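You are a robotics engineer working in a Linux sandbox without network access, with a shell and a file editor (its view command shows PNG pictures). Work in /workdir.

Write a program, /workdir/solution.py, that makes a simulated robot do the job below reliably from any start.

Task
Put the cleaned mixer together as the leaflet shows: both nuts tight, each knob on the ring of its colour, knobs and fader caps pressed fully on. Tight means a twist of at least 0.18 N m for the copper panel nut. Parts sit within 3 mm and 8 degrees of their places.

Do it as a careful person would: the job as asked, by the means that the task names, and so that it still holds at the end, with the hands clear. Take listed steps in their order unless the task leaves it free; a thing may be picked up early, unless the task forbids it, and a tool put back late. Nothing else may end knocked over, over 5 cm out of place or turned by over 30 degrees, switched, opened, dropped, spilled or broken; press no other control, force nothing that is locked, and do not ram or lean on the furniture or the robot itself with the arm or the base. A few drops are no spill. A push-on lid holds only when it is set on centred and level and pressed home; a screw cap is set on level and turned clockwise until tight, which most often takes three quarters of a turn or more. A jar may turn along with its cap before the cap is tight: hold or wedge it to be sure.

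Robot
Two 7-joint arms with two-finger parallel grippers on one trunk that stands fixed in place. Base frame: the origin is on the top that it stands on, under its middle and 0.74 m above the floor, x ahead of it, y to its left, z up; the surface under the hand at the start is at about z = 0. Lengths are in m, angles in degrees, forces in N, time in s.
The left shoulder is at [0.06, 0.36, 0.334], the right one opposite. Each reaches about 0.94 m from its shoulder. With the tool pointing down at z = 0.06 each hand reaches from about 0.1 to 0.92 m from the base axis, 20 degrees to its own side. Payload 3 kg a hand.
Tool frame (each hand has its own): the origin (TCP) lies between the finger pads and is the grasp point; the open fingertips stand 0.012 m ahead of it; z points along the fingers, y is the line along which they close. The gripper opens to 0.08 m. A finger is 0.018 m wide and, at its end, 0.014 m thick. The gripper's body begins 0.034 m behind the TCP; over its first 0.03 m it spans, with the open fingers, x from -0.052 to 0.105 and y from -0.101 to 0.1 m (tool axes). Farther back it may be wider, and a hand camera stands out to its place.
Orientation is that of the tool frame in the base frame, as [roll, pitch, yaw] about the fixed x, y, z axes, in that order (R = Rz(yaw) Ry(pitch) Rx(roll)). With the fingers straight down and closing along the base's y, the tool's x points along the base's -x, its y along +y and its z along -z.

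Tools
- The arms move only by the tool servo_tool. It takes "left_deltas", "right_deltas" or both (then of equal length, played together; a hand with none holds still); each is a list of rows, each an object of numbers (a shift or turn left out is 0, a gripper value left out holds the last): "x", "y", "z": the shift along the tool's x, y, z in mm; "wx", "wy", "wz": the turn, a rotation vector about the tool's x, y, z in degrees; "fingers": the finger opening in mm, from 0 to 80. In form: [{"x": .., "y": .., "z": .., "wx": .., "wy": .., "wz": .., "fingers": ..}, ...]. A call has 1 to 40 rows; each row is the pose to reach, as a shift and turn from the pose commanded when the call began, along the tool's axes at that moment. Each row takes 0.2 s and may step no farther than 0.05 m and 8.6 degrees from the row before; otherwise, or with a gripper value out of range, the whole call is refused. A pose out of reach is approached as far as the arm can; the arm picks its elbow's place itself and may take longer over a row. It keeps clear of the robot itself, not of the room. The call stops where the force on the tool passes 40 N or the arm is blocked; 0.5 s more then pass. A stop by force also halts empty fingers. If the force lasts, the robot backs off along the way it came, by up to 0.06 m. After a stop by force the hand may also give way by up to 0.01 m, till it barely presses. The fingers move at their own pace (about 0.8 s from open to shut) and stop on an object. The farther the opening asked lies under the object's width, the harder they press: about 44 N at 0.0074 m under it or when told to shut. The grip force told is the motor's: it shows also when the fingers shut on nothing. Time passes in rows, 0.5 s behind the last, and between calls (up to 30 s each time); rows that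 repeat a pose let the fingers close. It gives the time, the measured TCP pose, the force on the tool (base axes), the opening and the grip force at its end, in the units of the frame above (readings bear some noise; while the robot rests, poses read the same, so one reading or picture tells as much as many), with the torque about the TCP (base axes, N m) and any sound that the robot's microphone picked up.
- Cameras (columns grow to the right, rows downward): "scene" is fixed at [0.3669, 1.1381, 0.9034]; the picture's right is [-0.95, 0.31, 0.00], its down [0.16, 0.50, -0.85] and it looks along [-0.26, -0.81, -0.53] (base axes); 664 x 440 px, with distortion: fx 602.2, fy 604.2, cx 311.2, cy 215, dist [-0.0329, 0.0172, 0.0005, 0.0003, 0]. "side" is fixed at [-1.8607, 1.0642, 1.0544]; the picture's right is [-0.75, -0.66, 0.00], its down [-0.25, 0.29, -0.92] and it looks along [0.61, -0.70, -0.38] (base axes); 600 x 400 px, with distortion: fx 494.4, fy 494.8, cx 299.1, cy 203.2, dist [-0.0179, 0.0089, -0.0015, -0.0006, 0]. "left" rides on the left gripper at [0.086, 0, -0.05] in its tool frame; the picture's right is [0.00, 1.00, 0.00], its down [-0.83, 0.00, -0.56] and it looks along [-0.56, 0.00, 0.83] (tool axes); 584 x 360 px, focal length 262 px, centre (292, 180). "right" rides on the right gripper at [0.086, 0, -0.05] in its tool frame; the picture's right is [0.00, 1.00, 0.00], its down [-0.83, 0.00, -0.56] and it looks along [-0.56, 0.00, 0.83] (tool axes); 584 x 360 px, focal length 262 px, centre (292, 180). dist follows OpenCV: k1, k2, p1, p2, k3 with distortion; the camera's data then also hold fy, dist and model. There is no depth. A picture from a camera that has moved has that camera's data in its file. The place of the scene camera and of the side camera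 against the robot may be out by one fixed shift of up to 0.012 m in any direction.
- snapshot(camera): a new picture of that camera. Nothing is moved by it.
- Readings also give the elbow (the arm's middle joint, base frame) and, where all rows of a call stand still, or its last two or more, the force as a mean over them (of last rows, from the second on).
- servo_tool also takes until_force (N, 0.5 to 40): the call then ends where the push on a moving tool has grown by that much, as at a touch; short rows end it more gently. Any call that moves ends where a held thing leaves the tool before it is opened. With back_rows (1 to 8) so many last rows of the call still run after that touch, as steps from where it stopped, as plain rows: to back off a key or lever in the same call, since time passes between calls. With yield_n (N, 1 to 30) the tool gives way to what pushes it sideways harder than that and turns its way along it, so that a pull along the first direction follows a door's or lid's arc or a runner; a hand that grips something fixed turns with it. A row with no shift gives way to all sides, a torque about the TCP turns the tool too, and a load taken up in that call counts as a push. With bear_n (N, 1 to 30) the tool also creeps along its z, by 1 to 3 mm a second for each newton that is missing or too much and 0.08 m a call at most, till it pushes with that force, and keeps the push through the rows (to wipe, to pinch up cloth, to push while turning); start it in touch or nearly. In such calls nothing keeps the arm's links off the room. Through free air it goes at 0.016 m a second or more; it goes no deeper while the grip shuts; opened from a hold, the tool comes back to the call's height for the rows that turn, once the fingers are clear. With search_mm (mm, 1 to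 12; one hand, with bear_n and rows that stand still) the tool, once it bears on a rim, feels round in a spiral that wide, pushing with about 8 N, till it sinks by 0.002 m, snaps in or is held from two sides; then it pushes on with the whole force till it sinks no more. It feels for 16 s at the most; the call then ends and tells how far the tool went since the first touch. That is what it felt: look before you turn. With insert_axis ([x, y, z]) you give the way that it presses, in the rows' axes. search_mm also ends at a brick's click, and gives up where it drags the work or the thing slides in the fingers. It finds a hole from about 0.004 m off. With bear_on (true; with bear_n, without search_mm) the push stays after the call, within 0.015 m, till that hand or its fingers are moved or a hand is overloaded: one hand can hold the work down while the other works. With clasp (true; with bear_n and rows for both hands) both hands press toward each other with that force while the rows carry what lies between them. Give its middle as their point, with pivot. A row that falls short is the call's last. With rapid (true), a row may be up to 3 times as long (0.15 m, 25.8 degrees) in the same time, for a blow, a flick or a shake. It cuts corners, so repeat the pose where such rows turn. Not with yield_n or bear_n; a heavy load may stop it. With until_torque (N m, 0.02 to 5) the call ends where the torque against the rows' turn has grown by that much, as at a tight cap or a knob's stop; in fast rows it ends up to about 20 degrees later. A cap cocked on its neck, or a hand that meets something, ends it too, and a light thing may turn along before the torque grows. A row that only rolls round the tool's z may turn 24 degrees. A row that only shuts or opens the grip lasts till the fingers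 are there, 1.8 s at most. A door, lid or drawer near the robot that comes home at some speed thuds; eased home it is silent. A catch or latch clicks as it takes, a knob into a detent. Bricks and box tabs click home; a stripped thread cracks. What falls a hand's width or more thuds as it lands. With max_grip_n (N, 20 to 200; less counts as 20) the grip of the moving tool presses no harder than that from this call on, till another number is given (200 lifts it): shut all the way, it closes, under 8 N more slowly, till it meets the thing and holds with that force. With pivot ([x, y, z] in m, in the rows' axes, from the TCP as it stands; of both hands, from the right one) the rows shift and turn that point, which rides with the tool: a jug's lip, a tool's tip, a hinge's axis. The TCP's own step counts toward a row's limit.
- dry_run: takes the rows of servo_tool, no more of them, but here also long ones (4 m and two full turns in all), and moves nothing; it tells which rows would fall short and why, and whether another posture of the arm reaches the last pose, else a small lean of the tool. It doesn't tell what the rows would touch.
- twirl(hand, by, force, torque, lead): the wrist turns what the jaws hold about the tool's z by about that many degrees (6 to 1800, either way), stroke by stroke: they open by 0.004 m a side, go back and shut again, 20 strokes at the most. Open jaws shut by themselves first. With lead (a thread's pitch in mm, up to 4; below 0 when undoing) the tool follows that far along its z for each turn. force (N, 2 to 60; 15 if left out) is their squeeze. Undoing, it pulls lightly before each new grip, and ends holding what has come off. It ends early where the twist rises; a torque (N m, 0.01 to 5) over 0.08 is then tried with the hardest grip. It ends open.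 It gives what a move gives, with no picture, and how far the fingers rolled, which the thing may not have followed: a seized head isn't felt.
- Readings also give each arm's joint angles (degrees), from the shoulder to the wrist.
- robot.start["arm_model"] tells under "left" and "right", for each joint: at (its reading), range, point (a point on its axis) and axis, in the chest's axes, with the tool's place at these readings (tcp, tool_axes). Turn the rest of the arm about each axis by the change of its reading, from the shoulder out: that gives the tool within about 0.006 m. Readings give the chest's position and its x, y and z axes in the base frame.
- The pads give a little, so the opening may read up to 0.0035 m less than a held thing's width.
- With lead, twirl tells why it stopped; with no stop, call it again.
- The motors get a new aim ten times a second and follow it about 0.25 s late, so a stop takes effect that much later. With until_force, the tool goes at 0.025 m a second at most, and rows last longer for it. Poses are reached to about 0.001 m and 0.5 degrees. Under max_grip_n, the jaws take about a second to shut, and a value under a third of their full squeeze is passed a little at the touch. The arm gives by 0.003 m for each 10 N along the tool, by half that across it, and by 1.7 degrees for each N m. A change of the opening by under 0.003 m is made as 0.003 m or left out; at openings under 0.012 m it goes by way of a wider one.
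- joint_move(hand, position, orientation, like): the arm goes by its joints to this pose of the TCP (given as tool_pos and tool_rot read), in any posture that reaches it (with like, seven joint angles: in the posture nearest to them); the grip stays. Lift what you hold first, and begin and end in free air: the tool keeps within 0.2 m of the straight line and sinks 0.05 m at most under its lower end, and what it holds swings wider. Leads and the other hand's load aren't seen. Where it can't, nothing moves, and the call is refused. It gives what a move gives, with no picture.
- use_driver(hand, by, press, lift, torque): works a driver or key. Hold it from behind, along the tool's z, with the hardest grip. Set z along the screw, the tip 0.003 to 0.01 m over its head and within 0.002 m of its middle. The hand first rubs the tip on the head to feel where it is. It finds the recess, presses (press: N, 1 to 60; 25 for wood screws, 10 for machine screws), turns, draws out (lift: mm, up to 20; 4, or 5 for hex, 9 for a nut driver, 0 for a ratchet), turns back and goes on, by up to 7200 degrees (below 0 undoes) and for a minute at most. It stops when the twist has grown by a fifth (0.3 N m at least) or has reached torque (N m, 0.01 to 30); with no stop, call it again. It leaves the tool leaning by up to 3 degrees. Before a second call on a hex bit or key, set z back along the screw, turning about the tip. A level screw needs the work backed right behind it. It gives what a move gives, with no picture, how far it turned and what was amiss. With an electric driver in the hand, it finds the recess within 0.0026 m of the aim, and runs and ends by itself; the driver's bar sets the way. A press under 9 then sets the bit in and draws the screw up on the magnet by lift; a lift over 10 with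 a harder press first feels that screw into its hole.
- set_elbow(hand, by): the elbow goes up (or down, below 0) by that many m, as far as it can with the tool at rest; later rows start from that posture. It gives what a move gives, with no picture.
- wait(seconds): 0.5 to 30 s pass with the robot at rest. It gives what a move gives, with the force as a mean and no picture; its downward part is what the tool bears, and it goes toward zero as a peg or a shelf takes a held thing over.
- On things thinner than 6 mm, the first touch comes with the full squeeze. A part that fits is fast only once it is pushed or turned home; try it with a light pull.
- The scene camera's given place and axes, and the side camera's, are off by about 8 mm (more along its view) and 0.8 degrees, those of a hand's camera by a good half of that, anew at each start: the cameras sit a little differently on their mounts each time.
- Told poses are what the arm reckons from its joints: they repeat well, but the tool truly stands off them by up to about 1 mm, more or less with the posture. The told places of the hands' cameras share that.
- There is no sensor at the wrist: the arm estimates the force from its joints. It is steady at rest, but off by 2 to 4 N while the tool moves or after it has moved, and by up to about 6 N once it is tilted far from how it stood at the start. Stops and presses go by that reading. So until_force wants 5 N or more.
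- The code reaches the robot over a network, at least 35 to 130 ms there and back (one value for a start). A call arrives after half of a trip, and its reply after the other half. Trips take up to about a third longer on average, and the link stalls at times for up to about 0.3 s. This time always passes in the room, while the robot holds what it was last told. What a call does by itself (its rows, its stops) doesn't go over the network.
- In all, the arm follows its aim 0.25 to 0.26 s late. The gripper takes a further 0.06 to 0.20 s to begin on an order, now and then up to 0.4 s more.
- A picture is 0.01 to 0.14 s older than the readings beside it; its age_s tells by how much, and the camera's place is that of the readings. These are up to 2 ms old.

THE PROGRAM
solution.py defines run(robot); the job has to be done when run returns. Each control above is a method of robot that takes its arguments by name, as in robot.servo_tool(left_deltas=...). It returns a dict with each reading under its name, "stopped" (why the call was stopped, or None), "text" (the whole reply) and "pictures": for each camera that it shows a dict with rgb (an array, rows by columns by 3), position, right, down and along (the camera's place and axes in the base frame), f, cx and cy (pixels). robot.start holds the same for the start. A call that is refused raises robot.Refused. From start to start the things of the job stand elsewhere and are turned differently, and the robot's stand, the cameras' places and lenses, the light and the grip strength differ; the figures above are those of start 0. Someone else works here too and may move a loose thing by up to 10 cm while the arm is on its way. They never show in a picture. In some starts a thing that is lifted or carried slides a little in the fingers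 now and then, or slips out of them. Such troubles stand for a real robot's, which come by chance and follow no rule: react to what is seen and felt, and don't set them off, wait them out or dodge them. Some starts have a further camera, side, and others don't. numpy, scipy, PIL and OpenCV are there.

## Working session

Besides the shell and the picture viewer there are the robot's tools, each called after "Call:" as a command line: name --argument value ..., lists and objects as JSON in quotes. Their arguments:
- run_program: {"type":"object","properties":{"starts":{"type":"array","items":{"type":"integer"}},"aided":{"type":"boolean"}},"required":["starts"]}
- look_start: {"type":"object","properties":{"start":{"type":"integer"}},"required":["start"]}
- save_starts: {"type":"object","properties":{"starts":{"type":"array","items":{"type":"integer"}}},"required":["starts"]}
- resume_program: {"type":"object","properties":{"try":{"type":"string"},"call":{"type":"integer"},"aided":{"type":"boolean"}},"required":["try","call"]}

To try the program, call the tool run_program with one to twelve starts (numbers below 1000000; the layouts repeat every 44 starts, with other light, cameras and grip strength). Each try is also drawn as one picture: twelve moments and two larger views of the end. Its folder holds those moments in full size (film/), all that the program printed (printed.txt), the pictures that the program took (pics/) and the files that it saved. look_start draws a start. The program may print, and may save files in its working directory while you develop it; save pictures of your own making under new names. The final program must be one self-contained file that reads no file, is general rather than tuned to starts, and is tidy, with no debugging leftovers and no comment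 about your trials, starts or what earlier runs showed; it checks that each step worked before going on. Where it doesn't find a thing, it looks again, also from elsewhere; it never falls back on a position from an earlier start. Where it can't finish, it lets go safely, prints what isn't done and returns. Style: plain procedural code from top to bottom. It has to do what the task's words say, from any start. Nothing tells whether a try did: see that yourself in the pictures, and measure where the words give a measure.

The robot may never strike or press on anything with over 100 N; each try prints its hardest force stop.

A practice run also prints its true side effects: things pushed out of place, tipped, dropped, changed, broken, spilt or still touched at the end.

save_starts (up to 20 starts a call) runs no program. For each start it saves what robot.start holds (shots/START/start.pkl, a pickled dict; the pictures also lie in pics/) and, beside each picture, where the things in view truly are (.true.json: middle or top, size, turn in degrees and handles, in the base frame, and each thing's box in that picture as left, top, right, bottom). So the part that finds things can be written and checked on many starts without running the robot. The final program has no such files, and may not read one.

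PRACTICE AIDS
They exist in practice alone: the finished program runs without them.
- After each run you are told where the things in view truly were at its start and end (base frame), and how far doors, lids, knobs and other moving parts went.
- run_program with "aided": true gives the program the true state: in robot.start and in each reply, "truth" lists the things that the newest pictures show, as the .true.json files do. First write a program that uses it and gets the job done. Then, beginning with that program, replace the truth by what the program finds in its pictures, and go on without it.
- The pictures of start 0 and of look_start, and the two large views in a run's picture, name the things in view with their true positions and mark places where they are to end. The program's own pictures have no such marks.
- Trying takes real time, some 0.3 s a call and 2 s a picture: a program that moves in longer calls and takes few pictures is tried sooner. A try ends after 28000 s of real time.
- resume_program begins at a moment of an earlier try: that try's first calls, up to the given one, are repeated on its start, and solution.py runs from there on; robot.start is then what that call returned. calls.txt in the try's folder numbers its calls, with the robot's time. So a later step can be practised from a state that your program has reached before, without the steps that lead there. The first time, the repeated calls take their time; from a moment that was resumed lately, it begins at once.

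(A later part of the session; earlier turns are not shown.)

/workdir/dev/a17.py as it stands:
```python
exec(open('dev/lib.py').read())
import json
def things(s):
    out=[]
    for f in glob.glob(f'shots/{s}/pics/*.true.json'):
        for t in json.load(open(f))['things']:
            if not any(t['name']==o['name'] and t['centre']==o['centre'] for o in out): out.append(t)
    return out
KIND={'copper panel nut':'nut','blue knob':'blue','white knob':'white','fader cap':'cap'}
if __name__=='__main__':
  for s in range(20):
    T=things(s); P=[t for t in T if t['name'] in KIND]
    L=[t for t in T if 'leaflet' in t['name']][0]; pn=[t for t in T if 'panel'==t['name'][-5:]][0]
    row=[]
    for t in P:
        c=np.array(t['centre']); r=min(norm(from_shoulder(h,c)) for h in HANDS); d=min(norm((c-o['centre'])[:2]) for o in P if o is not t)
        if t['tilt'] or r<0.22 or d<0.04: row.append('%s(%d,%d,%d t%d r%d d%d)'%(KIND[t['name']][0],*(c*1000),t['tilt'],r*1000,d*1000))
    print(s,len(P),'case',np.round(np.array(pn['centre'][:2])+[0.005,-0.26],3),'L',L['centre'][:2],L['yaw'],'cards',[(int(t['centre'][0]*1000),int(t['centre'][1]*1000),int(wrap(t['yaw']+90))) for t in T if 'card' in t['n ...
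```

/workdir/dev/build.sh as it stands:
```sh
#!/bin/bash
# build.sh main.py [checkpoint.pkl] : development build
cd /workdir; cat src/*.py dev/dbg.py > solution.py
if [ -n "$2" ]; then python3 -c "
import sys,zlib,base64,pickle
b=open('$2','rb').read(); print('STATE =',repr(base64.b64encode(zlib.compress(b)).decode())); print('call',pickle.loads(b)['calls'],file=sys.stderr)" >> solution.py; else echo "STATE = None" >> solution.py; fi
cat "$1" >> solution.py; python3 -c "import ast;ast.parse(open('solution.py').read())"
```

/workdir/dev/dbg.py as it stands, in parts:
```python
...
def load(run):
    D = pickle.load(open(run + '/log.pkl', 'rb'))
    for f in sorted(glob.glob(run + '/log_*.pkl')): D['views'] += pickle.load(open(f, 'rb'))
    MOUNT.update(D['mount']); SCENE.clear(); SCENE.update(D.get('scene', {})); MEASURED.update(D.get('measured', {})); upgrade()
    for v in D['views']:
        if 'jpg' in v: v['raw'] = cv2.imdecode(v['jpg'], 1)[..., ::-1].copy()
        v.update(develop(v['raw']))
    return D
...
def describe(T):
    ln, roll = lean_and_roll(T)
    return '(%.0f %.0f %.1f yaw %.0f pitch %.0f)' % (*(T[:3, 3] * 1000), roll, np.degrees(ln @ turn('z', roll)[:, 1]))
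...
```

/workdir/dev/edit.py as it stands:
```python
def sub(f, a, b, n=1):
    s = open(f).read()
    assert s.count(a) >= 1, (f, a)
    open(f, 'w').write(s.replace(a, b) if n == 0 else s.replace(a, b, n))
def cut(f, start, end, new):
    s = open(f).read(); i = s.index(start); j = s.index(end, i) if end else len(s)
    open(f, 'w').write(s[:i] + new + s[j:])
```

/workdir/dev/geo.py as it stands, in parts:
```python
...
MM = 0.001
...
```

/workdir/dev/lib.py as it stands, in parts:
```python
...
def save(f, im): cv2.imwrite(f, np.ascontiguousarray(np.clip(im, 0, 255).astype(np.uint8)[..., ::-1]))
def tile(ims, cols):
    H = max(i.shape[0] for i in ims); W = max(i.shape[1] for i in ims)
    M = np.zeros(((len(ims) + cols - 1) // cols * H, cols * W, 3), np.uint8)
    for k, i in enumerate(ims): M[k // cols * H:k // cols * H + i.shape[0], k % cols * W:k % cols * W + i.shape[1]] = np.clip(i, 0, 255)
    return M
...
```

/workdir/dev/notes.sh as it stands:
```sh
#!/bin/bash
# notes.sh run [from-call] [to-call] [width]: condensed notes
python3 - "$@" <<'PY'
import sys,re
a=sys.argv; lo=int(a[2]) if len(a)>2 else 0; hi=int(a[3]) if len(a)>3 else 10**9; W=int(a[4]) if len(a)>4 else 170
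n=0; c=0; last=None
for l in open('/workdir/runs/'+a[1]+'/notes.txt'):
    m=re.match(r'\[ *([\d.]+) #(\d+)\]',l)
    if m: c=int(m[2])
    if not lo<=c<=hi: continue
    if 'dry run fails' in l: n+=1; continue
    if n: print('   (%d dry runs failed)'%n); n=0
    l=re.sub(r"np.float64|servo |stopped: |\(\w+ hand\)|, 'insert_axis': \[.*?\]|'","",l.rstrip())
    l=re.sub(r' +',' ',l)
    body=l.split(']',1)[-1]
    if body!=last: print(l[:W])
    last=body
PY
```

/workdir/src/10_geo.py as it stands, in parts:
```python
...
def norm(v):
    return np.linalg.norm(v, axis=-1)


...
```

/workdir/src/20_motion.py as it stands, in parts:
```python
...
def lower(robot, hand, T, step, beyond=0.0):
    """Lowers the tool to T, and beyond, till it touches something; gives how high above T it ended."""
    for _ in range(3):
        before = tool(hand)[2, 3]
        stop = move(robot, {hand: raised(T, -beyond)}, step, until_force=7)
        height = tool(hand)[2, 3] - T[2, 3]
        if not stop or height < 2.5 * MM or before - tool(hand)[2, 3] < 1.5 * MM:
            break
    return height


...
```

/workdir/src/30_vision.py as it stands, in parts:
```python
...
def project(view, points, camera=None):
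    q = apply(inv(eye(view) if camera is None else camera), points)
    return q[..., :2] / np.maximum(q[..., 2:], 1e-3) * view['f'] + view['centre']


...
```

```bash
cd /workdir; dev/notes.sh 025_start7 400 416 250; echo; grep -h "passed its limit" runs/018_*/notes.txt runs/021_start[0-689]*/notes.txt | cut -c1-260; echo; for r in runs/018_* runs/021_*; do grep -h "gripped\|rests at" $r/notes.txt | awk '/gripped/{w=$0; sub(/.*gripped /,"",w); split(w,a," "); printf "\n%s:", a[1]} /rests at/{s=$0; sub(/.*rests at /,"",s); split(s,b," "); printf " %s", b[1]}'; done | grep "^2[01]\.[0-9]: \|^1[234]\.[0-9]: " | sort | tr '\n' '|'
```

```text
[ 848.2 #400] grasp cap right (401 -460 27.0 yaw 1 pitch 0) straight cost 10 open 33
[ 856.2 #403] gripped 21.3 for 21.0 38.2 off [ 0.03 -0.19 -0.2 ]
[ 861.2 #406] mixer (415.8 -97.6 30.0 | yaw -0.3 tilt 0.1) 0.97
[ 861.2 #406] in hand cap [-0.03 0.02 -0.22] 0.89 TRUE-est [-0.2 0.2 0.1] tilt 0/0 dyaw -1
[ 868.1 #410] [right] 22 {until_force: 7} row 12 : the force on the tool passed its limit at 40 N (the readings are from after the stop) pos [375.4 -97.3 79.2] F [0.0, -0.2, 1.1] M [-0.02, -0.04, 0.05] w 0.0213 38.0
[ 869.5 #411] [right] 13 {until_force: 7} row 4 : the force on the tool passed its limit at 47 N (the readings are from after the stop) pos [375.3 -97.2 78.9] F [-0.1, -0.6, 0.6] M [0.15, -0.08, 0.12] w 0.0216 38.1
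[ 869.5 #411] rests at 7.3 [0. 0.]
[ 874.0 #413] [right] 15 {until_force: 7} row 13 : touch pos [376.3 -98.7 72.4] F [-0.2, 0.9, -0.1] M [-0.05, -0.11, -0.07] w 0.0216 37.7
[ 874.0 #413] rests at 0.8 [1.5 0. ]
[ 875.8 #414] [right] 5 {bear_n: 20} None pos [376.6 -98.7 71.3] F [-5.8, -3.3, 21.4] M [-0.06, -0.13, -0.02] w 0.0216 38.8
[ 875.8 #414] text: heard: snap
[ 875.8 #414] pressed to -0.3 [heard: snap]
[ 879.1 #416] CHECKPOINT step10

[ 267.4 #153]   servo ['right'] 14 {'until_force': 7} stopped: row 14 (right hand): the force on the tool passed its limit at 40 N (the readings are from after the stop) pos [189.4 141.   24.5] F [-0.9, -0.7, 2.3] M [-0.01, -0.07, 0.06] w 0.0349 0.1
[ 290.2 #169]   servo ['right'] 14 {'until_force': 7} stopped: row 13 (right hand): the force on the tool passed its limit at 40 N (the readings are from after the stop) pos [189.4 141.2  24.3] F [-0.6, -0.8, 1.7] M [0.02, 0.05, -0.07] w 0.0349 0.0
[ 452.9 #228]   servo ['right'] 13 {'until_force': 7} stopped: row 12 (right hand): the force on the tool passed its limit at 40 N (the readings are from after the stop) pos [189.5 139.7  24.4] F [1.5, -0.3, -1.3] M [0.12, 0.14, -0.05] w 0.0346 0.1
[ 668.0 #324]   servo ['right'] 13 {'until_force': 7} stopped: row 12 (right hand): the force on the tool passed its limit at 40 N (the readings are from after the stop) pos [ 174.8 -264.8   26. ] F [0.4, -0.4, -2.4] M [-0.05, 0.13, -0.05] w 0.0281 0.0
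[ 679.2 #332]   servo ['right'] 14 {'until_force': 7} stopped: row 13 (right hand): the force on the tool passed its limit at 40 N (the readings are from after the stop) pos [ 175.4 -263.5   25.1] F [1.2, -0.8, -1.1] M [-0.2, 0.1, -0.06] w 0.0281 0.1
[ 690.5 #340]   servo ['right'] 14 {'until_force': 7} stopped: row 13 (right hand): the force on the tool passed its limit at 42 N (the readings are from after the stop) pos [ 173.5 -261.9   25.4] F [1.7, -0.5, -2.4] M [-0.29, 0.3, -0.11] w 0.0281 0.1
[1071.7 #558]   servo ['right'] 14 {'until_force': 7} stopped: row 14 (right hand): the force on the tool passed its limit at 55 N (the readings are from after the stop) pos [ 324.4 -190.6   24.4] F [-0.6, 0.1, 0.7] M [-0.02, -0.03, -0.11] w 0.0252 0.1
[ 847.7 #403]   servo ['right'] 22 {'until_force': 7} stopped: row 13 (right hand): the force on the tool passed its limit at 40 N (the readings are from after the stop) pos [372.5 -54.6  78.3] F [-0.6, -0.9, 1.4] M [0.21, -0.2, 0.01] w 0.0215 31.7

13.3: 0.3|13.3: 0.7|13.4: 0.4|13.4: 0.5|13.4: 0.5|13.4: 0.9|13.5: 0.1|13.5: 0.4|13.5: 0.6|13.5: 0.7|13.5: 0.9|13.5: 1.1|13.5: 1.4|13.6: 0.6|13.6: 0.7|13.6: 0.8|13.7: 0.2|13.7: 0.4|13.7: 0.5|13.7: 0.6|13.7: 0.7|13.7: 0.8|13.7: 1.0|13.7: 1.3|14.8: 14.4 14.0 13.5 13.3 3.3|14.9: 0.9|14.9: 1.0|14.9: 1.1|21.2: 0.6|21.3: -0.0|21.3: 0.3|21.3: 0.4|21.3: 0.5|21.3: 0.6|21.3: 1.1|21.3: 1.3|21.5: 1.0|21.6: 0.1|21.6: 0.3|21.6: 0.4|21.6: 0.9|21.6: 1.0|21.6: 1.1|21.6: 1.2|21.6: 1.2|21.6: 1.3|21.7: 0.2|21.8: 0.4|21.8: 1.0|
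```

```bash
cd /workdir; python3 - <<'E'
exec(open('/workdir/dev/edit.py').read())
f='/workdir/src/20_motion.py'
sub(f,"if not stop or height < 2.5 * MM or","if not stop or 'its limit' in stop or height < 2.5 * MM or")
E
dev/build.sh dev/empty.py; python3 dev/fake.py 0 2>&1 | tail -3
```

```text
    r.update({h+'_tool_pos': s.T[h][:3,3].tolist(), h+'_tool_rot': Rotation.from_matrix(s.T[h][:3,:3]).as_euler('xyz', degrees=True).tolist(), h+'_gripper_width': s.w[h], h+'_gripper_force': 30*(s.w[h]==s.width), h+'_ft_force': [0,0,0], h+'_moment': [0,0,0], h+'_joint angles': PARKED_JOINTS})
                                                                                                                                                                                                                                                                                      ^^^^^^^^^^^^^
NameError: name 'PARKED_JOINTS' is not defined
```

Call:
run_program --starts '[2,11,1,13,16,18,19,9]' --aided true

```text
start 2: the program ran to its end; ended at 1024 s after 495 calls; force stops 0; side effects: none; picture: runs/026_start2/film.png
truly, at the start (base frame, m): channel card middle [0.42, -0.17, 0.031], turned -90.0 degrees; channel card middle [0.352, -0.249, 0.031], turned 89.0 degrees; channel card middle [0.402, -0.408, 0.03], turned -175.0 degrees; mixer panel middle [0.41, 0.26, 0.04], turned -90.0 degrees; copper panel nut middle [0.289, 0.346, 0.019], turned -126.0 degrees; copper panel nut middle [0.168, 0.165, 0.007], turned -6.0 degrees; blue knob middle [0.293, -0.391, 0.021], turned 22.0 degrees; white knob middle [0.298, 0.178, 0.021], turned -14.0 degrees; fader cap middle [0.252, -0.341, 0.02], turned -111.0 degrees; blue knob middle [0.219, 0.231,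 0.021], turned -47.0 degrees; white knob middle [0.244, -0.206, 0.021], turned -147.0 degrees; fader cap middle [0.182, -0.33, 0.007], turned 103.0 degrees; blue knob middle [0.176, 0.075, 0.009], turned -163.0 degrees; white knob middle [0.197, 0.019, 0.009], turned -85.0 degrees; fader cap middle [0.193, -0.116, 0.011], turned 82.0 degrees; mixer leaflet middle [0.642, -0.051, 0.133], turned -88.0 degrees
truly, at the end (base frame, m): channel card middle [0.415, 0.055, 0.049], turned -90.0 degrees; channel card middle [0.415, 0.001, 0.049], turned -90.0 degrees; channel card middle [0.415, -0.055, 0.049], turned -91.0 degrees; mixer panel middle [0.415, 0.001, 0.068], turned -90.0 degrees; copper panel nut middle [0.48, -0.091, 0.062], turned -169.0 degrees; copper panel nut middle [0.482, 0.091, 0.062], turned -20.0 degrees; blue knob middle [0.453, 0.0, 0.065], turned 112.0 degrees; white knob middle [0.418, 0.001, 0.065], turned -25.0 degrees; fader cap middle [0.375, -0.054, 0.064], turned 89.0 degrees; blue knob middle [0.453, 0.055, 0.065], turned -155.0 degrees; white knob middle [0.418, 0.055, 0.065], turned -58.0 degrees; fader cap middle [0.375, 0.055, 0.064], turned 90.0 degrees; blue knob middle [0.453, -0.055, 0.065], turned -178.0 degrees; white knob middle [0.418, -0.055, 0.065], turned -74.0 degrees; fader cap middle [0.375, 0.001, 0.064], turned 89.0 degrees; work shorts middle [0.228, -0.82, 0.003], its own corners (two of the hem, then the upper outer ends) [[-0.01, -0.503, 0.006], [-0.01, -1.137, 0.006], [0.47, -1.018, 0.007], [0.469, -0.625, 0.011]], the middle of its top edge [0.47, -0.82, 0.002], 100% lying open
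The mixer is put together.

start 11: the program ran to its end; ended at 1240 s after 643 calls; force stops 0; side effects: none; picture: runs/026_start11/film.png
truly, at the start (base frame, m): channel card middle [0.382, -0.203, 0.031], turned 123.0 degrees; channel card middle [0.488, -0.305, 0.031], turned -1.0 degrees; channel card middle [0.373, -0.363, 0.031], turned -76.0 degrees; mixer panel middle [0.41, 0.26, 0.04], turned -90.0 degrees; copper panel nut middle [0.28, 0.127, 0.019], turned 39.0 degrees; copper panel nut middle [0.18, -0.024, 0.007], turned -2.0 degrees; blue knob middle [0.211, -0.304, 0.021], turned -132.0 degrees; white knob middle [0.301, 0.333, 0.021], turned 141.0 degrees; fader cap middle [0.239, -0.206, 0.02], turned -135.0 degrees; blue knob middle [0.295, -0.292, 0.021], turned -155.0 degrees; white knob middle [0.244, 0.278, 0.021], turned -98.0 degrees; fader cap middle [0.263, 0.083, 0.02], turned -119.0 degrees; blue knob middle [0.199, -0.191, 0.009], turned -105.0 degrees; white knob middle [0.247, -0.09, 0.021], turned -90.0 degrees; fader cap middle [0.197, -0.265, 0.008], turned 35.0 degrees; mixer leaflet middle [0.644, 0.043, 0.133], turned -88.0 degrees
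truly, at the end (base frame, m): channel card middle [0.42, 0.054, 0.049], turned -92.0 degrees; channel card middle [0.419, -0.001, 0.049], turned -91.0 degrees; channel card middle [0.417, -0.056, 0.049], turned -91.0 degrees; mixer panel middle [0.419, -0.001, 0.068], turned -92.0 degrees; copper panel nut middle [0.481, -0.094, 0.062], turned 21.0 degrees; copper panel nut middle [0.487, 0.088, 0.062], turned 136.0 degrees; blue knob middle [0.458, 0.053, 0.065], turned 22.0 degrees; white knob middle [0.422, -0.001, 0.065], turned 50.0 degrees; fader cap middle [0.379, 0.0, 0.064], turned -91.0 degrees; blue knob middle [0.455, -0.056, 0.065], turned -69.0 degrees; white knob middle [0.423, 0.054, 0.065], turned -114.0 degrees; fader cap middle [0.377, -0.055, 0.064], turned -91.0 degrees; blue knob middle [0.457, -0.002, 0.065], turned -114.0 degrees; white knob middle [0.42, -0.056, 0.065], turned -45.0 degrees; fader cap middle [0.38, 0.055, 0.064], turned 89.0 degrees; work shorts middle [0.228, -0.82, 0.003], its own corners (two of the hem, then the upper outer ends) [[-0.01, -0.503, 0.006], [-0.009, -1.137, 0.006], [0.47, -1.018, 0.007], [0.469, -0.625, 0.011]], the middle of its top edge [0.47, -0.82, 0.002], 100% lying open
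The mixer is put together.

start 1: the program ran to its end; ended at 916 s after 444 calls; force stops 0; side effects: none; picture: runs/026_start1/film.png
truly, at the start (base frame, m): channel card middle [0.42, -0.17, 0.031], turned -90.0 degrees; channel card middle [0.475, -0.277, 0.031], turned 78.0 degrees; channel card middle [0.362, -0.39, 0.031], turned 46.0 degrees; mixer panel middle [0.41, 0.26, 0.04], turned -90.0 degrees; copper panel nut middle [0.27, -0.019, 0.019], turned 57.0 degrees; copper panel nut middle [0.222, 0.229, 0.019], turned 175.0 degrees; blue knob middle [0.216, -0.124, 0.021], turned 58.0 degrees; white knob middle [0.18, 0.239, 0.009], turned 35.0 degrees; fader cap middle [0.196, -0.193, 0.012], turned -48.0 degrees; blue knob middle [0.191, 0.174, 0.009], turned -24.0 degrees; white knob middle [0.296, 0.321, 0.021], turned 36.0 degrees; fader cap middle [0.19, -0.015, 0.007], turned 12.0 degrees; blue knob middle [0.241, 0.162, 0.021], turned 87.0 degrees; white knob middle [0.23, 0.045, 0.021], turned 0.0 degrees; fader cap middle [0.217, -0.357, 0.02], turned 28.0 degrees; mixer leaflet middle [0.642, 0.013, 0.133], turned -89.0 degrees
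truly, at the end (base frame, m): channel card middle [0.418, 0.054, 0.049], turned -91.0 degrees; channel card middle [0.417, 0.0, 0.049], turned -91.0 degrees; channel card middle [0.416, -0.055, 0.049], turned -91.0 degrees; mixer panel middle [0.417, 0.0, 0.068], turned -91.0 degrees; copper panel nut middle [0.481, -0.092, 0.062], turned 42.0 degrees; copper panel nut middle [0.484, 0.09, 0.062], turned -160.0 degrees; blue knob middle [0.453, -0.056, 0.065], turned 149.0 degrees; white knob middle [0.421, 0.054, 0.065], turned -106.0 degrees; fader cap middle [0.376, -0.054, 0.064], turned -92.0 degrees; blue knob middle [0.456, 0.054, 0.065], turned -38.0 degrees; white knob middle [0.42, 0.0, 0.065], turned 8.0 degrees; fader cap middle [0.378, 0.055, 0.064], turned 89.0 degrees; blue knob middle [0.455, -0.001, 0.065], turned -4.0 degrees; white knob middle [0.419, -0.055, 0.065], turned -17.0 degrees; fader cap middle [0.377, 0.0, 0.064], turned 89.0 degrees; work shorts middle [0.228, -0.82, 0.003], its own corners (two of the hem, then the upper outer ends) [[-0.01, -0.503, 0.006], [-0.009, -1.137, 0.006], [0.47, -1.018, 0.007], [0.469, -0.625, 0.011]], the middle of its top edge [0.47, -0.82, 0.002], 100% lying open
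The mixer is put together.

start 13: the program ran to its end; ended at 1386 s after 672 calls; force stops 0; side effects: none; picture: runs/026_start13/film.png
truly, at the start (base frame, m): channel card middle [0.42, -0.17, 0.031], turned -90.0 degrees; channel card middle [0.514, -0.317, 0.031], turned -114.0 degrees; channel card middle [0.324, -0.401, 0.031], turned -168.0 degrees; mixer panel middle [0.41, 0.26, 0.04], turned -90.0 degrees; copper panel nut middle [0.273, 0.077, 0.019], turned -124.0 degrees; copper panel nut middle [0.165, 0.016, 0.007], turned -86.0 degrees; blue knob middle [0.244, -0.08, 0.021], turned 57.0 degrees; white knob middle [0.17, -0.11, 0.009], turned -118.0 degrees; fader cap middle [0.197, -0.196, 0.007], turned 86.0 degrees; blue knob middle [0.223, -0.234, 0.021], turned 118.0 degrees; white knob middle [0.177, 0.176, 0.009], turned -22.0 degrees; fader cap middle [0.221, -0.035, 0.02], turned 97.0 degrees; blue knob middle [0.24, 0.02, 0.021], turned -124.0 degrees; white knob middle [0.188, 0.125, 0.009], turned -110.0 degrees; fader cap middle [0.241, -0.131, 0.02], turned -15.0 degrees; mixer leaflet middle [0.65, -0.012, 0.133], turned -90.0 degrees
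truly, at the end (base frame, m): channel card middle [0.417, 0.055, 0.049], turned -91.0 degrees; channel card middle [0.416, 0.0, 0.049], turned -91.0 degrees; channel card middle [0.414, -0.055, 0.049], turned -91.0 degrees; mixer panel middle [0.415, 0.0, 0.068], turned -91.0 degrees; copper panel nut middle [0.483, 0.09, 0.062], turned -130.0 degrees; copper panel nut middle [0.48, -0.092, 0.062], turned -135.0 degrees; white knob middle [0.417, -0.055, 0.065], turned -70.0 degrees; fader cap middle [0.402, -0.268, 0.019], turned 176.0 degrees; blue knob middle [0.455, 0.055, 0.065], turned -138.0 degrees; fader cap middle [0.374, -0.054, 0.064], turned 89.0 degrees; blue knob middle [0.452, -0.055, 0.065], turned -141.0 degrees; white knob middle [0.419, 0.0, 0.065], turned -99.0 degrees; fader cap middle [0.376, 0.001, 0.064], turned 89.0 degrees; work shorts middle [0.228, -0.82, 0.003], its own corners (two of the hem, then the upper outer ends) [[-0.01, -0.503, 0.006], [-0.01, -1.137, 0.006], [0.47, -1.018, 0.007], [0.469, -0.625, 0.011]], the middle of its top edge [0.47, -0.82, 0.002], 100% lying open
Not done: the fader cap at (-40, 55) mm is not on

start 16: the program ran to its end; ended at 1032 s after 483 calls; force stops 0; side effects: none; picture: runs/026_start16/film.png
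truly, at the start (base frame, m): channel card middle [0.42, -0.17, 0.031], turned -90.0 degrees; channel card middle [0.42, -0.245, 0.031], turned 90.0 degrees; channel card middle [0.435, -0.339, 0.031], turned 88.0 degrees; mixer panel middle [0.41, 0.26, 0.04], turned -90.0 degrees; copper panel nut middle [0.228, 0.183, 0.019], turned -47.0 degrees; copper panel nut middle [0.219, 0.318, 0.019], turned 140.0 degrees; blue knob middle [0.286, -0.307, 0.021], turned 51.0 degrees; white knob middle [0.237, 0.114, 0.021], turned -149.0 degrees; fader cap middle [0.235, -0.37, 0.02], turned -44.0 degrees; blue knob middle [0.299, -0.196, 0.021], turned -157.0 degrees; white knob middle [0.201, -0.075, 0.009], turned 64.0 degrees; fader cap middle [0.216, -0.248, 0.02], turned -90.0 degrees; blue knob middle [0.166, 0.137, 0.009], turned 65.0 degrees; white knob middle [0.235, -0.045, 0.021], turned 123.0 degrees; fader cap middle [0.188, -0.194, 0.007], turned 26.0 degrees; mixer leaflet middle [0.643, 0.076, 0.133], turned -91.0 degrees
truly, at the end (base frame, m): channel card middle [0.415, 0.056, 0.049], turned -90.0 degrees; channel card middle [0.416, 0.0, 0.049], turned -90.0 degrees; channel card middle [0.415, -0.055, 0.049], turned -90.0 degrees; mixer panel middle [0.415, 0.001, 0.068], turned -90.0 degrees; copper panel nut middle [0.482, 0.091, 0.062], turned -66.0 degrees; copper panel nut middle [0.481, -0.091, 0.062], turned 6.0 degrees; blue knob middle [0.453, 0.056, 0.065], turned 141.0 degrees; white knob middle [0.419, 0.0, 0.065], turned 120.0 degrees; fader cap middle [0.376, 0.0, 0.064], turned -91.0 degrees; blue knob middle [0.453, -0.055, 0.065], turned -67.0 degrees; white knob middle [0.418, 0.056, 0.065], turned 67.0 degrees; fader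 cap middle [0.375, -0.054, 0.064], turned 90.0 degrees; blue knob middle [0.454, 0.0, 0.065], turned -40.0 degrees; white knob middle [0.418, -0.055, 0.065], turned 152.0 degrees; fader cap middle [0.375, 0.056, 0.064], turned -90.0 degrees; door lever middle [0.664, 0.762, 0.281], turned to -0.0 degrees (shut 0.0, open 40.0)
truly, parts that move: door lever turns from 0 (shut) to 40 (open) degrees: -0 at the start, -0 to -0 on the way, -0 at the end
The mixer is put together.

start 18: the program ran to its end; ended at 1222 s after 586 calls; force stops 0; side effects: none; picture: runs/026_start18/film.png
truly, at the start (base frame, m): channel card middle [0.37, -0.22, 0.031], turned -90.0 degrees; channel card middle [0.303, -0.341, 0.031], turned 94.0 degrees; channel card middle [0.34, -0.421, 0.031], turned 79.0 degrees; mixer panel middle [0.36, 0.21, 0.04], turned -90.0 degrees; copper panel nut middle [0.194, 0.012, 0.019], turned -112.0 degrees; copper panel nut middle [0.162, 0.064, 0.019], turned -144.0 degrees; blue knob middle [0.234, -0.214, 0.021], turned -88.0 degrees; white knob middle [0.131, -0.017, 0.009], turned -180.0 degrees; fader cap middle [0.192, -0.339, 0.02], turned 69.0 degrees; blue knob middle [0.169, -0.167, 0.021], turned 128.0 degrees; white knob middle [0.212, 0.098, 0.021], turned -162.0 degrees; fader cap middle [0.195, -0.281, 0.02], turned 79.0 degrees; blue knob middle [0.137, 0.154, 0.009], turned -153.0 degrees; white knob middle [0.163, -0.085, 0.021], turned 54.0 degrees; fader cap middle [0.211, -0.054, 0.02], turned -40.0 degrees; mixer leaflet middle [0.588, -0.07, 0.133], turned -91.0 degrees
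truly, at the end (base frame, m): channel card middle [0.365, 0.007, 0.049], turned -90.0 degrees; channel card middle [0.365, -0.049, 0.049], turned -90.0 degrees; channel card middle [0.365, -0.105, 0.049], turned -90.0 degrees; mixer panel middle [0.365, -0.048, 0.068], turned -90.0 degrees; copper panel nut middle [0.431, 0.042, 0.062], turned 178.0 degrees; copper panel nut middle [0.431, -0.14, 0.062], turned 170.0 degrees; blue knob middle [0.403, -0.105, 0.065], turned 2.0 degrees; white knob middle [0.368, -0.105, 0.065], turned 152.0 degrees; fader cap middle [0.325, 0.007, 0.064], turned 90.0 degrees; blue knob middle [0.403, -0.049, 0.065], turned 158.0 degrees; white knob middle [0.368, -0.049, 0.065], turned 167.0 degrees; fader cap middle [0.325, -0.049, 0.064], turned -90.0 degrees; blue knob middle [0.403, 0.006, 0.065], turned 41.0 degrees; white knob middle [0.368, 0.007, 0.065], turned 158.0 degrees; fader cap middle [0.325, -0.105, 0.064], turned -91.0 degrees; door lever middle [0.614, 0.711, 0.281], turned to -0.0 degrees (shut 0.0, open 40.0)
truly, parts that move: door lever turns from 0 (shut) to 40 (open) degrees: -0 at the start, -0 to -0 on the way, -0 at the end
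The mixer is put together.

start 19: the program ran to its end; ended at 1007 s after 492 calls; force stops 0; side effects: none; picture: runs/026_start19/film.png
truly, at the start (base frame, m): channel card middle [0.42, -0.17, 0.031], turned -90.0 degrees; channel card middle [0.413, -0.258, 0.031], turned 100.0 degrees; channel card middle [0.494, -0.338, 0.031], turned 84.0 degrees; mixer panel middle [0.41, 0.26, 0.04], turned -90.0 degrees; copper panel nut middle [0.185, 0.075, 0.007], turned 3.0 degrees; copper panel nut middle [0.213, 0.299, 0.019], turned 30.0 degrees; blue knob middle [0.184, 0.224, 0.009], turned -84.0 degrees; white knob middle [0.211, -0.094, 0.021], turned -59.0 degrees; fader cap middle [0.221, -0.138, 0.02], turned -101.0 degrees; blue knob middle [0.247, 0.133, 0.021], turned -142.0 degrees; white knob middle [0.301, 0.143, 0.021], turned -134.0 degrees; fader cap middle [0.187, -0.295, 0.011], turned 97.0 degrees; blue knob middle [0.255, -0.184, 0.021], turned -165.0 degrees; white knob middle [0.185, 0.132, 0.008], turned 88.0 degrees; fader cap middle [0.232, 0.032, 0.02], turned -11.0 degrees; mixer leaflet middle [0.642, 0.017, 0.133], turned -92.0 degrees
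truly, at the end (base frame, m): channel card middle [0.417, 0.055, 0.049], turned -90.0 degrees; channel card middle [0.416, 0.0, 0.049], turned -91.0 degrees; channel card middle [0.415, -0.054, 0.049], turned -90.0 degrees; mixer panel middle [0.416, 0.0, 0.068], turned -90.0 degrees; copper panel nut middle [0.481, -0.091, 0.062], turned 13.0 degrees; copper panel nut middle [0.482, 0.091, 0.062], turned -93.0 degrees; blue knob middle [0.455, 0.055, 0.065], turned 125.0 degrees; white knob middle [0.419, 0.0, 0.065], turned 23.0 degrees; fader cap middle [0.376, 0.0, 0.064], turned -90.0 degrees; blue knob middle [0.453, -0.055, 0.065], turned -164.0 degrees; white knob middle [0.418, -0.054, 0.065], turned -156.0 degrees; fader cap middle [0.377, 0.055, 0.064], turned -89.0 degrees; blue knob middle [0.454, -0.001, 0.065], turned -74.0 degrees; white knob middle [0.42, 0.055, 0.065], turned -69.0 degrees; fader cap middle [0.375, -0.054, 0.064], turned -90.0 degrees; work shorts middle [0.228, -0.82, 0.003], its own corners (two of the hem, then the upper outer ends) [[-0.01, -0.503, 0.006], [-0.01, -1.137, 0.006], [0.47, -1.018, 0.007], [0.469, -0.625, 0.011]], the middle of its top edge [0.47, -0.82, 0.002], 100% lying open
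The mixer is put together.

start 9: the program ran to its end; ended at 930 s after 443 calls; force stops 0; side effects: none; picture: runs/026_start9/film.png
truly, at the start (base frame, m): channel card middle [0.42, -0.17, 0.031], turned -90.0 degrees; channel card middle [0.42, -0.245, 0.031], turned 90.0 degrees; channel card middle [0.442, -0.41, 0.03], turned 4.0 degrees; mixer panel middle [0.41, 0.26, 0.04], turned -90.0 degrees; copper panel nut middle [0.245, -0.124, 0.019], turned -12.0 degrees; copper panel nut middle [0.268, 0.085, 0.019], turned -97.0 degrees; blue knob middle [0.278, 0.012, 0.021], turned 88.0 degrees; white knob middle [0.264, 0.179, 0.021], turned 98.0 degrees; fader cap middle [0.244, -0.018, 0.02], turned -65.0 degrees; blue knob middle [0.261, -0.308, 0.021], turned 38.0 degrees; white knob middle [0.244, 0.138, 0.021], turned -166.0 degrees; fader cap middle [0.179, -0.265, 0.008], turned -111.0 degrees; blue knob middle [0.275, 0.326, 0.021], turned 146.0 degrees; white knob middle [0.192, 0.068, 0.009], turned -177.0 degrees; fader cap middle [0.26, -0.379, 0.02], turned -60.0 degrees; mixer leaflet middle [0.64, 0.002, 0.133], turned -92.0 degrees
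truly, at the end (base frame, m): channel card middle [0.416, 0.054, 0.049], turned -90.0 degrees; channel card middle [0.416, -0.001, 0.049], turned -90.0 degrees; channel card middle [0.415, -0.055, 0.049], turned -90.0 degrees; mixer panel middle [0.416, -0.001, 0.068], turned -91.0 degrees; copper panel nut middle [0.482, 0.09, 0.062], turned 107.0 degrees; copper panel nut middle [0.48, -0.092, 0.062], turned -130.0 degrees; blue knob middle [0.453, -0.055, 0.065], turned 114.0 degrees; white knob middle [0.419, -0.001, 0.065], turned 67.0 degrees; fader cap middle [0.375, -0.055, 0.064], turned -91.0 degrees; blue knob middle [0.454, 0.054, 0.065], turned 158.0 degrees; white knob middle [0.418, -0.055, 0.065], turned 109.0 degrees; fader cap middle [0.376, 0.055, 0.064], turned -90.0 degrees; blue knob middle [0.454, -0.001, 0.065], turned 23.0 degrees; white knob middle [0.419, 0.054, 0.065], turned -171.0 degrees; fader cap middle [0.376, 0.0, 0.064], turned 90.0 degrees; door lever middle [0.664, 0.761, 0.281], turned to -0.0 degrees (shut 0.0, open 40.0)
truly, parts that move: door lever turns from 0 (shut) to 40 (open) degrees: -0 at the start, -0 to -0 on the way, -0 at the end
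The mixer is put together.
```

```bash
cd /workdir; sed -i 's/PARKED_JOINTS/RELAXED/' dev/fake.py; c=$(grep "CHECKPOINT step10" runs/026_start13/notes.txt | sed 's/.*#\([0-9]*\).*/\1/'); echo $c; dev/notes.sh 026_start13 $c 2000 170 | grep "inspect\|set down\|gripped\|lost\|no grasp\|found" | cut -c10-150 | head -48
```

```text
462
467] inspect cap (198.1 -196.0 7.5 | yaw 120.8 tilt 180.0) TRUE-est [-1.1 0. -0.5] tilt 90/179 dyaw 55
471] gripped 25.2 for 21.0 31.2 off [-0.02 0.86 0.07]
473] set down cap (360 -239 28.5 yaw -180 pitch 52) cost 135
482] inspect cap (366.9 -239.9 19.0 | yaw -87.9 tilt 90.0) TRUE-est [1.1 0.9 1. ] tilt 180/90 dyaw -1
485] inspect cap (368.2 -239.6 19.0 | yaw -88.3 tilt 90.0) TRUE-est [-0.2 0.6 1. ] tilt 180/90 dyaw -1
489] gripped 21.8 for 21.0 31.4 off [-0.23 -0.58 -0.08]
491] set down cap (407 -235 28.8 yaw -150 pitch -28) cost 26
498] inspect cap (403.7 -237.5 19.5 | yaw 119.6 tilt 180.0) TRUE-est [-0.7 -0.5 -0.5] tilt 90/179 dyaw -34
502] gripped 21.4 for 21.0 30.7 off [ 0.08 0.1 -0.22]
504] set down cap (363 -244 28.5 yaw -150 pitch 52) cost 131
511] inspect cap (367.4 -241.3 19.0 | yaw -59.7 tilt 90.0) TRUE-est [1.6 1.3 1. ] tilt 180/90 dyaw -0
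514] inspect cap (369.2 -240.1 19.0 | yaw -58.8 tilt 90.0) TRUE-est [-0.2 0.1 1. ] tilt 180/90 dyaw -1
518] gripped 21.8 for 21.0 30.6 off [ 0.27 -0.13 0.02]
520] set down cap (407 -235 28.8 yaw -150 pitch -28) cost 26
527] inspect cap (402.6 -238.6 19.5 | yaw 120.4 tilt 180.0) TRUE-est [-0.6 0.6 -0.5] tilt 90/180 dyaw -34
531] gripped 21.8 for 21.0 30.6 off [-0.03 -0.26 -0.62]
533] set down cap (363 -243 28.5 yaw -150 pitch 52) cost 132
540] inspect cap (368.0 -240.0 19.0 | yaw -58.8 tilt 90.0) TRUE-est [1. 1. 1.] tilt 180/90 dyaw -0
543] inspect cap (368.5 -239.6 19.0 | yaw -58.9 tilt 90.0) TRUE-est [0.5 0.6 1. ] tilt 180/90 dyaw -0
547] gripped 21.8 for 21.0 30.8 off [ 0.37 -0.1 0.02]
549] set down cap (407 -235 28.8 yaw -150 pitch -28) cost 26
556] inspect cap (402.7 -238.6 19.5 | yaw 120.2 tilt 180.0) TRUE-est [-0.7 0.6 -0.5] tilt 90/180 dyaw -34
560] gripped 21.8 for 21.0 31.0 off [-0.14 -0.55 -0.62]
562] set down cap (363 -243 28.5 yaw -150 pitch 52) cost 131
569] inspect cap (367.0 -240.8 19.0 | yaw -59.7 tilt 90.0) TRUE-est [2. 0.8 1. ] tilt 180/90 dyaw -0
572] inspect cap (368.3 -239.8 19.0 | yaw -60.1 tilt 90.0) TRUE-est [ 0.7 -0.2 1. ] tilt 180/90 dyaw 0
576] gripped 21.8 for 21.0 30.5 off [0.42 0.08 0.02]
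578] set down cap (407 -235 28.8 yaw -150 pitch -28) cost 27
585] inspect cap (402.3 -238.0 19.5 | yaw 119.2 tilt 180.0) TRUE-est [-0.3 1. -0.5] tilt 90/180 dyaw -33
589] gripped 21.8 for 21.0 30.9 off [ 0.84 -0.06 -0.42]
591] set down cap (363 -243 28.5 yaw -150 pitch 52) cost 131
598] inspect cap (367.5 -241.4 19.0 | yaw -59.8 tilt 90.0) TRUE-est [1.5 1.4 1. ] tilt 180/90 dyaw -0
601] inspect cap (368.7 -240.6 19.0 | yaw -59.6 tilt 90.0) TRUE-est [0.3 0.6 1. ] tilt 180/90 dyaw -0
605] gripped 21.8 for 21.0 30.9 off [0.48 0.06 0.62]
607] set down cap (408 -235 28.8 yaw -150 pitch -28) cost 26
614] inspect cap (403.1 -238.4 19.5 | yaw 119.6 tilt 180.0) TRUE-est [-1.1 0.4 -0.5] tilt 90/179 dyaw -34
618] gripped 21.4 for 21.0 31.0 off [ 0.05 -0.53 0.18]
620] set down cap (362 -244 28.5 yaw -150 pitch 52) cost 131
627] inspect cap (368.3 -241.2 19.0 | yaw -58.6 tilt 90.0) TRUE-est [1.7 1.2 1. ] tilt 180/90 dyaw -0
630] inspect cap (369.8 -240.3 19.0 | yaw -58.1 tilt 90.0) TRUE-est [0.2 0.3 1. ] tilt 180/90 dyaw -1
634] gripped 21.8 for 21.0 31.2 off [ 0.03 0.81 -0.38]
636] set down cap (407 -235 28.8 yaw -150 pitch -28) cost 25
643] inspect cap (402.8 -237.4 19.5 | yaw -60.0 tilt 180.0) TRUE-est [-0.8 0.4 -0.5] tilt 90/179 dyaw -34
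647] gripped 21.8 for 21.0 31.0 off [-0.15 0.13 -0.02]
649] set down cap (363 -244 28.5 yaw -150 pitch 52) cost 132
656] inspect cap (368.2 -240.2 19.0 | yaw -59.9 tilt 90.0) TRUE-est [0.8 1.2 1. ] tilt 180/90 dyaw -0
659] inspect cap (369.0 -239.8 19.5 | yaw -59.6 tilt 180.0) TRUE-est [0. 0.8 0.5] tilt 180/179 dyaw -0
663] gripped 21.8 for 21.0 31.2 off [ 0.63 -0.24 -0.18]
```

```bash
cd /workdir; for r in 026_start11 026_start18; do grep CHECKPOINT runs/$r/notes.txt | sed 's/CHECKPOINT//' | tr '\n' ' '; echo; done; dev/notes.sh 026_start11 1 2000 170 | grep "down to\|seated\|lost\|no grasp\|travel\|pulled\|tight\|fingertip\|mixer found" | cut -c1-150 | head -40
```

```text
[  67.1 #36]  cards [ 180.6 #109]  panel [ 221.1 #138]  survey [ 246.6 #151]  step0 [ 396.5 #196]  step1 [ 840.6 #429]  step2 [ 891.7 #453]  step3 [ 944.1 #485]  step4 [ 983.6 #505]  step5 [1013.8 #523]  step6 [1061.4 #546]  step7 [1091.6 #563]  step8 [1121.0 #580]  step9 [1167.9 #602]  step10 [1228.8 #637]  final 
[  70.1 #37]  cards [ 263.2 #150]  panel [ 296.5 #173]  survey [ 332.4 #188]  step0 [ 487.3 #234]  step1 [ 776.3 #355]  step2 [ 821.3 #376]  step3 [ 851.7 #393]  step4 [ 907.0 #420]  step5 [ 960.6 #452]  step6 [ 990.2 #469]  step7 [1039.1 #492]  step8 [1070.9 #510]  step9 [1131.4 #542]  step10 [1201.0 #577]  final 
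[ 109.5 #58] down to 0.3
[ 113.7 #62] seated? card (413.8 55.5 32.2 | yaw 0.1 tilt 0.1) seat (413.9 55.3 31.5 | yaw -0.0 tilt 0.1) 0.96 worst 0.9 TRUE-est [ 1.2 -0.5 -0.7] til
[ 145.1 #82] down to 0.4
[ 149.5 #86] seated? card (414.4 -0.5 32.5 | yaw 0.2 tilt 0.1) seat (414.0 -0.4 31.8 | yaw 0.2 tilt 0.1) 0.94 worst 0.9 TRUE-est [ 1.6 0.5 -1. ] tilt 
[ 176.2 #105] down to 0.5
[ 180.6 #109] seated? card (414.3 -55.7 32.5 | yaw 0.2 tilt 0.3) seat (414.2 -55.4 31.8 | yaw 0.2 tilt 0.1) 0.95 worst 1.2 TRUE-est [ 0.6 0.8 -1. ] ti
[ 216.5 #134] down to 0.9
[ 221.1 #138] seated? panel (414.5 -0.0 54.7 | yaw 0.1 tilt 0.6) seat (413.9 0.3 53.9 | yaw -0.0 tilt 0.1) 0.9 worst 1.9 TRUE-est [ 0.6 0.1 -0.2] tilt
[ 292.0 #169] pulled up 0.0
[ 393.9 #194] tight at round 6
[ 490.4 #263] lost nut near [ 0.19 -0.03 0.01]
[ 509.4 #275] travel stopped right row 4 : the held thing left the tool (177.4 45.5 68.0 | yaw -150.1 tilt 179.6) goal (479.4 90.8 98.7 | yaw -134.8 t
[ 511.9 #277] lost nut near [0.18 0.05 0.1 ]
[ 556.2 #301] travel stopped right out of reach (215.1 -67.6 109.3 | yaw -49.6 tilt 139.4) goal (188.9 28.1 78.7 | yaw -15.0 tilt 132.0)
[ 639.6 #347] lost nut near [ 0.46 -0.3 0.12]
[ 662.8 #361] lost nut near [ 0.45 -0.28 0.11]
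[ 744.7 #409] pulled up 0.1
[ 838.0 #427] tight at round 6
```

```bash
cd /workdir; dev/notes.sh 026_start11 196 409 170 | grep "inspect\|set down\|gripped\|lost\|no grasp\|found\|travel\|grasp\|rests\|in hand" | cut -c10-140 | awk '!/grasp/ || !(p ~ /inspect/) {print} {p=$0}' | head -60
```

```text
198] grasp nut right (176 -25 16.8 yaw 15 pitch -28) move cost 245 open 35
200] inspect nut (179.6 -25.2 7.0 | yaw 0.0 tilt 0.0) TRUE-est [ 0.4 1.2 -0. ] tilt 0/0
206] grasp nut right (180 -25 14.5 yaw 0 pitch 0) straight cost 11 open 35
208] inspect nut (191.0 -27.5 13.0 | yaw 83.8 tilt 129.2) TRUE-est [-13. 74.5 -6. ] tilt 0/129
212] gripped 0.0 for 22.6 24.4 off [-0.52 -0.04 0.03]
215] grasp nut right (191 -27 20.5 yaw -4 pitch 0) move cost 211 open 35
217] inspect nut (191.4 -25.4 13.0 | yaw 81.2 tilt 125.2) TRUE-est [-13.4 72.4 -6. ] tilt 0/125
221] gripped 0.0 for 22.6 24.3 off [-0.43 0.21 0.19]
224] grasp white right (246 -90 28.5 yaw -15 pitch 0) straight cost 8 open 28
226] inspect white (246.4 -90.7 21.0 | yaw 0.0 tilt 0.0) TRUE-est [0.6 0.7 0. ] tilt 0/0
230] gripped 15.3 for 15.8 31.5 off [ 0.41 -0.31 0. ]
232] set down white (250 -61 29.0 yaw 0 pitch 0) cost 2
237] grasp nut right (191 -25 20.5 yaw -5 pitch 0) move cost 209 open 35
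239] inspect nut (191.6 -26.6 13.0 | yaw 87.5 tilt 123.0) TRUE-est [-13.6 73.6 -6. ] tilt 0/123
243] gripped 0.0 for 22.6 21.7 off [0.03 0.02 0.35]
246] grasp nut right (192 -27 20.5 yaw 0 pitch 0) move cost 208 open 35
248] inspect nut (191.6 -25.3 13.0 | yaw 86.3 tilt 123.3) TRUE-est [-13.6 72.3 -6. ] tilt 0/123
252] gripped 0.0 for 22.6 24.0 off [-0.28 0.32 0.28]
255] grasp nut right (192 -25 20.5 yaw -1 pitch 0) move cost 208 open 35
257] inspect nut (191.5 -26.6 13.0 | yaw 84.0 tilt 123.3) TRUE-est [-13.5 73.6 -6. ] tilt 0/123
261] gripped 0.0 for 22.6 23.9 off [-0.77 -0.64 0.37]
263] lost nut near [ 0.19 -0.03 0.01]
267] found nut (177.4 46.6 7.0 | yaw 9.9 tilt 0.0) 0.63
268] grasp nut right (177 47 14.5 yaw 30 pitch 0) straight cost 11 open 35
270] inspect nut (177.5 46.2 7.0 | yaw 0.0 tilt 0.0) TRUE-est [ 0.5 0.8 -0. ] tilt 0/0
274] gripped 23.1 for 22.6 31.5 off [ 0.25 -0.09 0.19]
275] travel stopped right row 4 : the held thing left the tool (177.4 45.5 68.0 | yaw -150.1 tilt 179.6) goal (479.4 90.8 98.7 | ya
277] lost nut near [0.18 0.05 0.1 ]
286] found nut (196.9 26.3 8.0 | yaw -14.1 tilt 0.0) 0.41
287] grasp nut left (199 26 16.3 yaw 0 pitch 15) move cost 107 open 35
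289] inspect nut (196.9 26.0 6.4 | yaw 0.0 tilt 180.0) TRUE-est [0.1 0. 0.6] tilt 180/180
301] travel stopped right out of reach (215.1 -67.6 109.3 | yaw -49.6 tilt 139.4) goal (188.9 28.1 78.7 | yaw -15.0 tilt 132.0)
310] grasp nut right (199 26 19.9 yaw 15 pitch 41) move cost 287 open 33
313] inspect nut (196.8 25.2 6.3 | yaw 0.0 tilt 180.0) TRUE-est [0.2 0.8 0.7] tilt 180/180
317] gripped 22.7 for 22.6 31.2 off [ 0.02 -0.35 0.07]
319] set down nut (431 -272 29.2 yaw -60 pitch 15) cost 215
325] grasp nut right (429 -267 28.8 yaw -60 pitch -28) move cost 246 open 35
327] inspect nut (429.9 -269.7 19.0 | yaw 0.0 tilt 180.0) TRUE-est [ 1.1 -0.3 -0. ] tilt 180/180
331] gripped 22.4 for 22.6 30.8 off [ 0.18 -0.05 -0.32]
333] set down nut (464 -308 29.5 yaw -60 pitch 52) cost 131
338] grasp nut right (459 -297 31.8 yaw -60 pitch -28) move cost 145 open 35
340] inspect nut (462.9 -301.6 23.8 | yaw 30.0 tilt 90.0) TRUE-est [1.1 0.6 0.2] tilt 90/89
344] gripped 22.7 for 22.6 31.1 off [ 0.02 -0.67 0.09]
347] lost nut near [ 0.46 -0.3 0.12]
351] found nut (456.0 -281.5 19.0 | yaw 3.0 tilt 180.0) 0.94
352] grasp nut right (453 -282 28.8 yaw 15 pitch -28) move cost 245 open 35
354] inspect nut (456.3 -280.4 19.0 | yaw 0.0 tilt 180.0) TRUE-est [ 0.7 -0.6 -0. ] tilt 180/180
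358] gripped 22.5 for 22.6 31.6 off [-0.24 0.15 -0.02]
361] lost nut near [ 0.45 -0.28 0.11]
365] found nut (453.9 -277.2 19.0 | yaw -2.1 tilt 180.0) 0.92
366] grasp nut right (450 -278 28.8 yaw 15 pitch -28) move cost 246 open 35
368] inspect nut (453.3 -276.7 19.0 | yaw 0.0 tilt 180.0) TRUE-est [ 0.7 -0.3 -0. ] tilt 180/180
372] gripped 22.6 for 22.6 31.6 off [-0.7 0.64 -0.62]
374] set down nut (469 -330 30.2 yaw 0 pitch 52) cost 132
379] grasp nut right (457 -330 31.3 yaw -0 pitch -28) move cost 146 open 35
381] inspect nut (462.3 -328.6 23.8 | yaw -88.8 tilt 90.0) TRUE-est [ 0.7 -0.4 0.2] tilt 90/90
385] gripped 22.5 for 22.6 31.2 off [ 0.34 -0.34 0.09]
387] set down nut (436 -270 28.5 yaw 0 pitch 52) cost 32
392] grasp nut right (430 -271 31.1 yaw 0 pitch 0) straight cost 11 open 35
394] inspect nut (431.0 -270.8 19.0 | yaw 0.0 tilt 0.0) TRUE-est [ 1. -0.2 -0. ] tilt 0/0
```

```bash
cd /workdir; cat > dev/a52.py <<'E'
exec(open('/workdir/dev/lib.py').read())
ims=[]
for run,calls in (('026_start13',(467,482,485,498,511,659)),('021_start2',(408,)),('018_start3',(-64,-66))):
    D=load('runs/'+run)
    for c in calls:
        v=min(D['views'],key=lambda v:abs(v['call']-c)) if c>0 else D['views'][-c]
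        t=min([t for t in v['truth'] if 'cap' in t['name']],key=lambda t:norm(np.array(t['centre'])-v['tool'][:3,3]))
        u=np.int32(project(v,np.array(t['centre'])))
        print(run,v['call'],describe(v['tool']),t['tilt'],u)
        ims.append(cv2.resize(np.clip(v['raw'][max(0,u[1]-40):u[1]+40,u[0]-40:u[0]+40]*1.5,0,255),None,fx=3,fy=3,interpolation=cv2.INTER_CUBIC))
save('/tmp/a.png',tile(ims,5))
E
python3 dev/a52.py
```

```text
026_start13 467 (200 -196 77.4 yaw -179 pitch -28) 90 [278 152]
026_start13 482 (373 -240 89.8 yaw 180 pitch -28) 180 [277 155]
026_start13 485 (361 -241 89.0 yaw -178 pitch 52) 180 [280 281]
026_start13 498 (401 -239 88.4 yaw -150 pitch -0) 90 [281 191]
026_start13 511 (373 -238 89.7 yaw -150 pitch -28) 180 [279 155]
026_start13 659 (362 -243 88.9 yaw -150 pitch 52) 180 [281 280]
021_start2 408 (190 -330 77.4 yaw -179 pitch -28) 90 [295 144]
018_start3 432 (195 -174 78.7 yaw -171 pitch -28) 90 [298 142]
018_start3 447 (188 -174 76.6 yaw 8 pitch -24) 90 [296 159]
```

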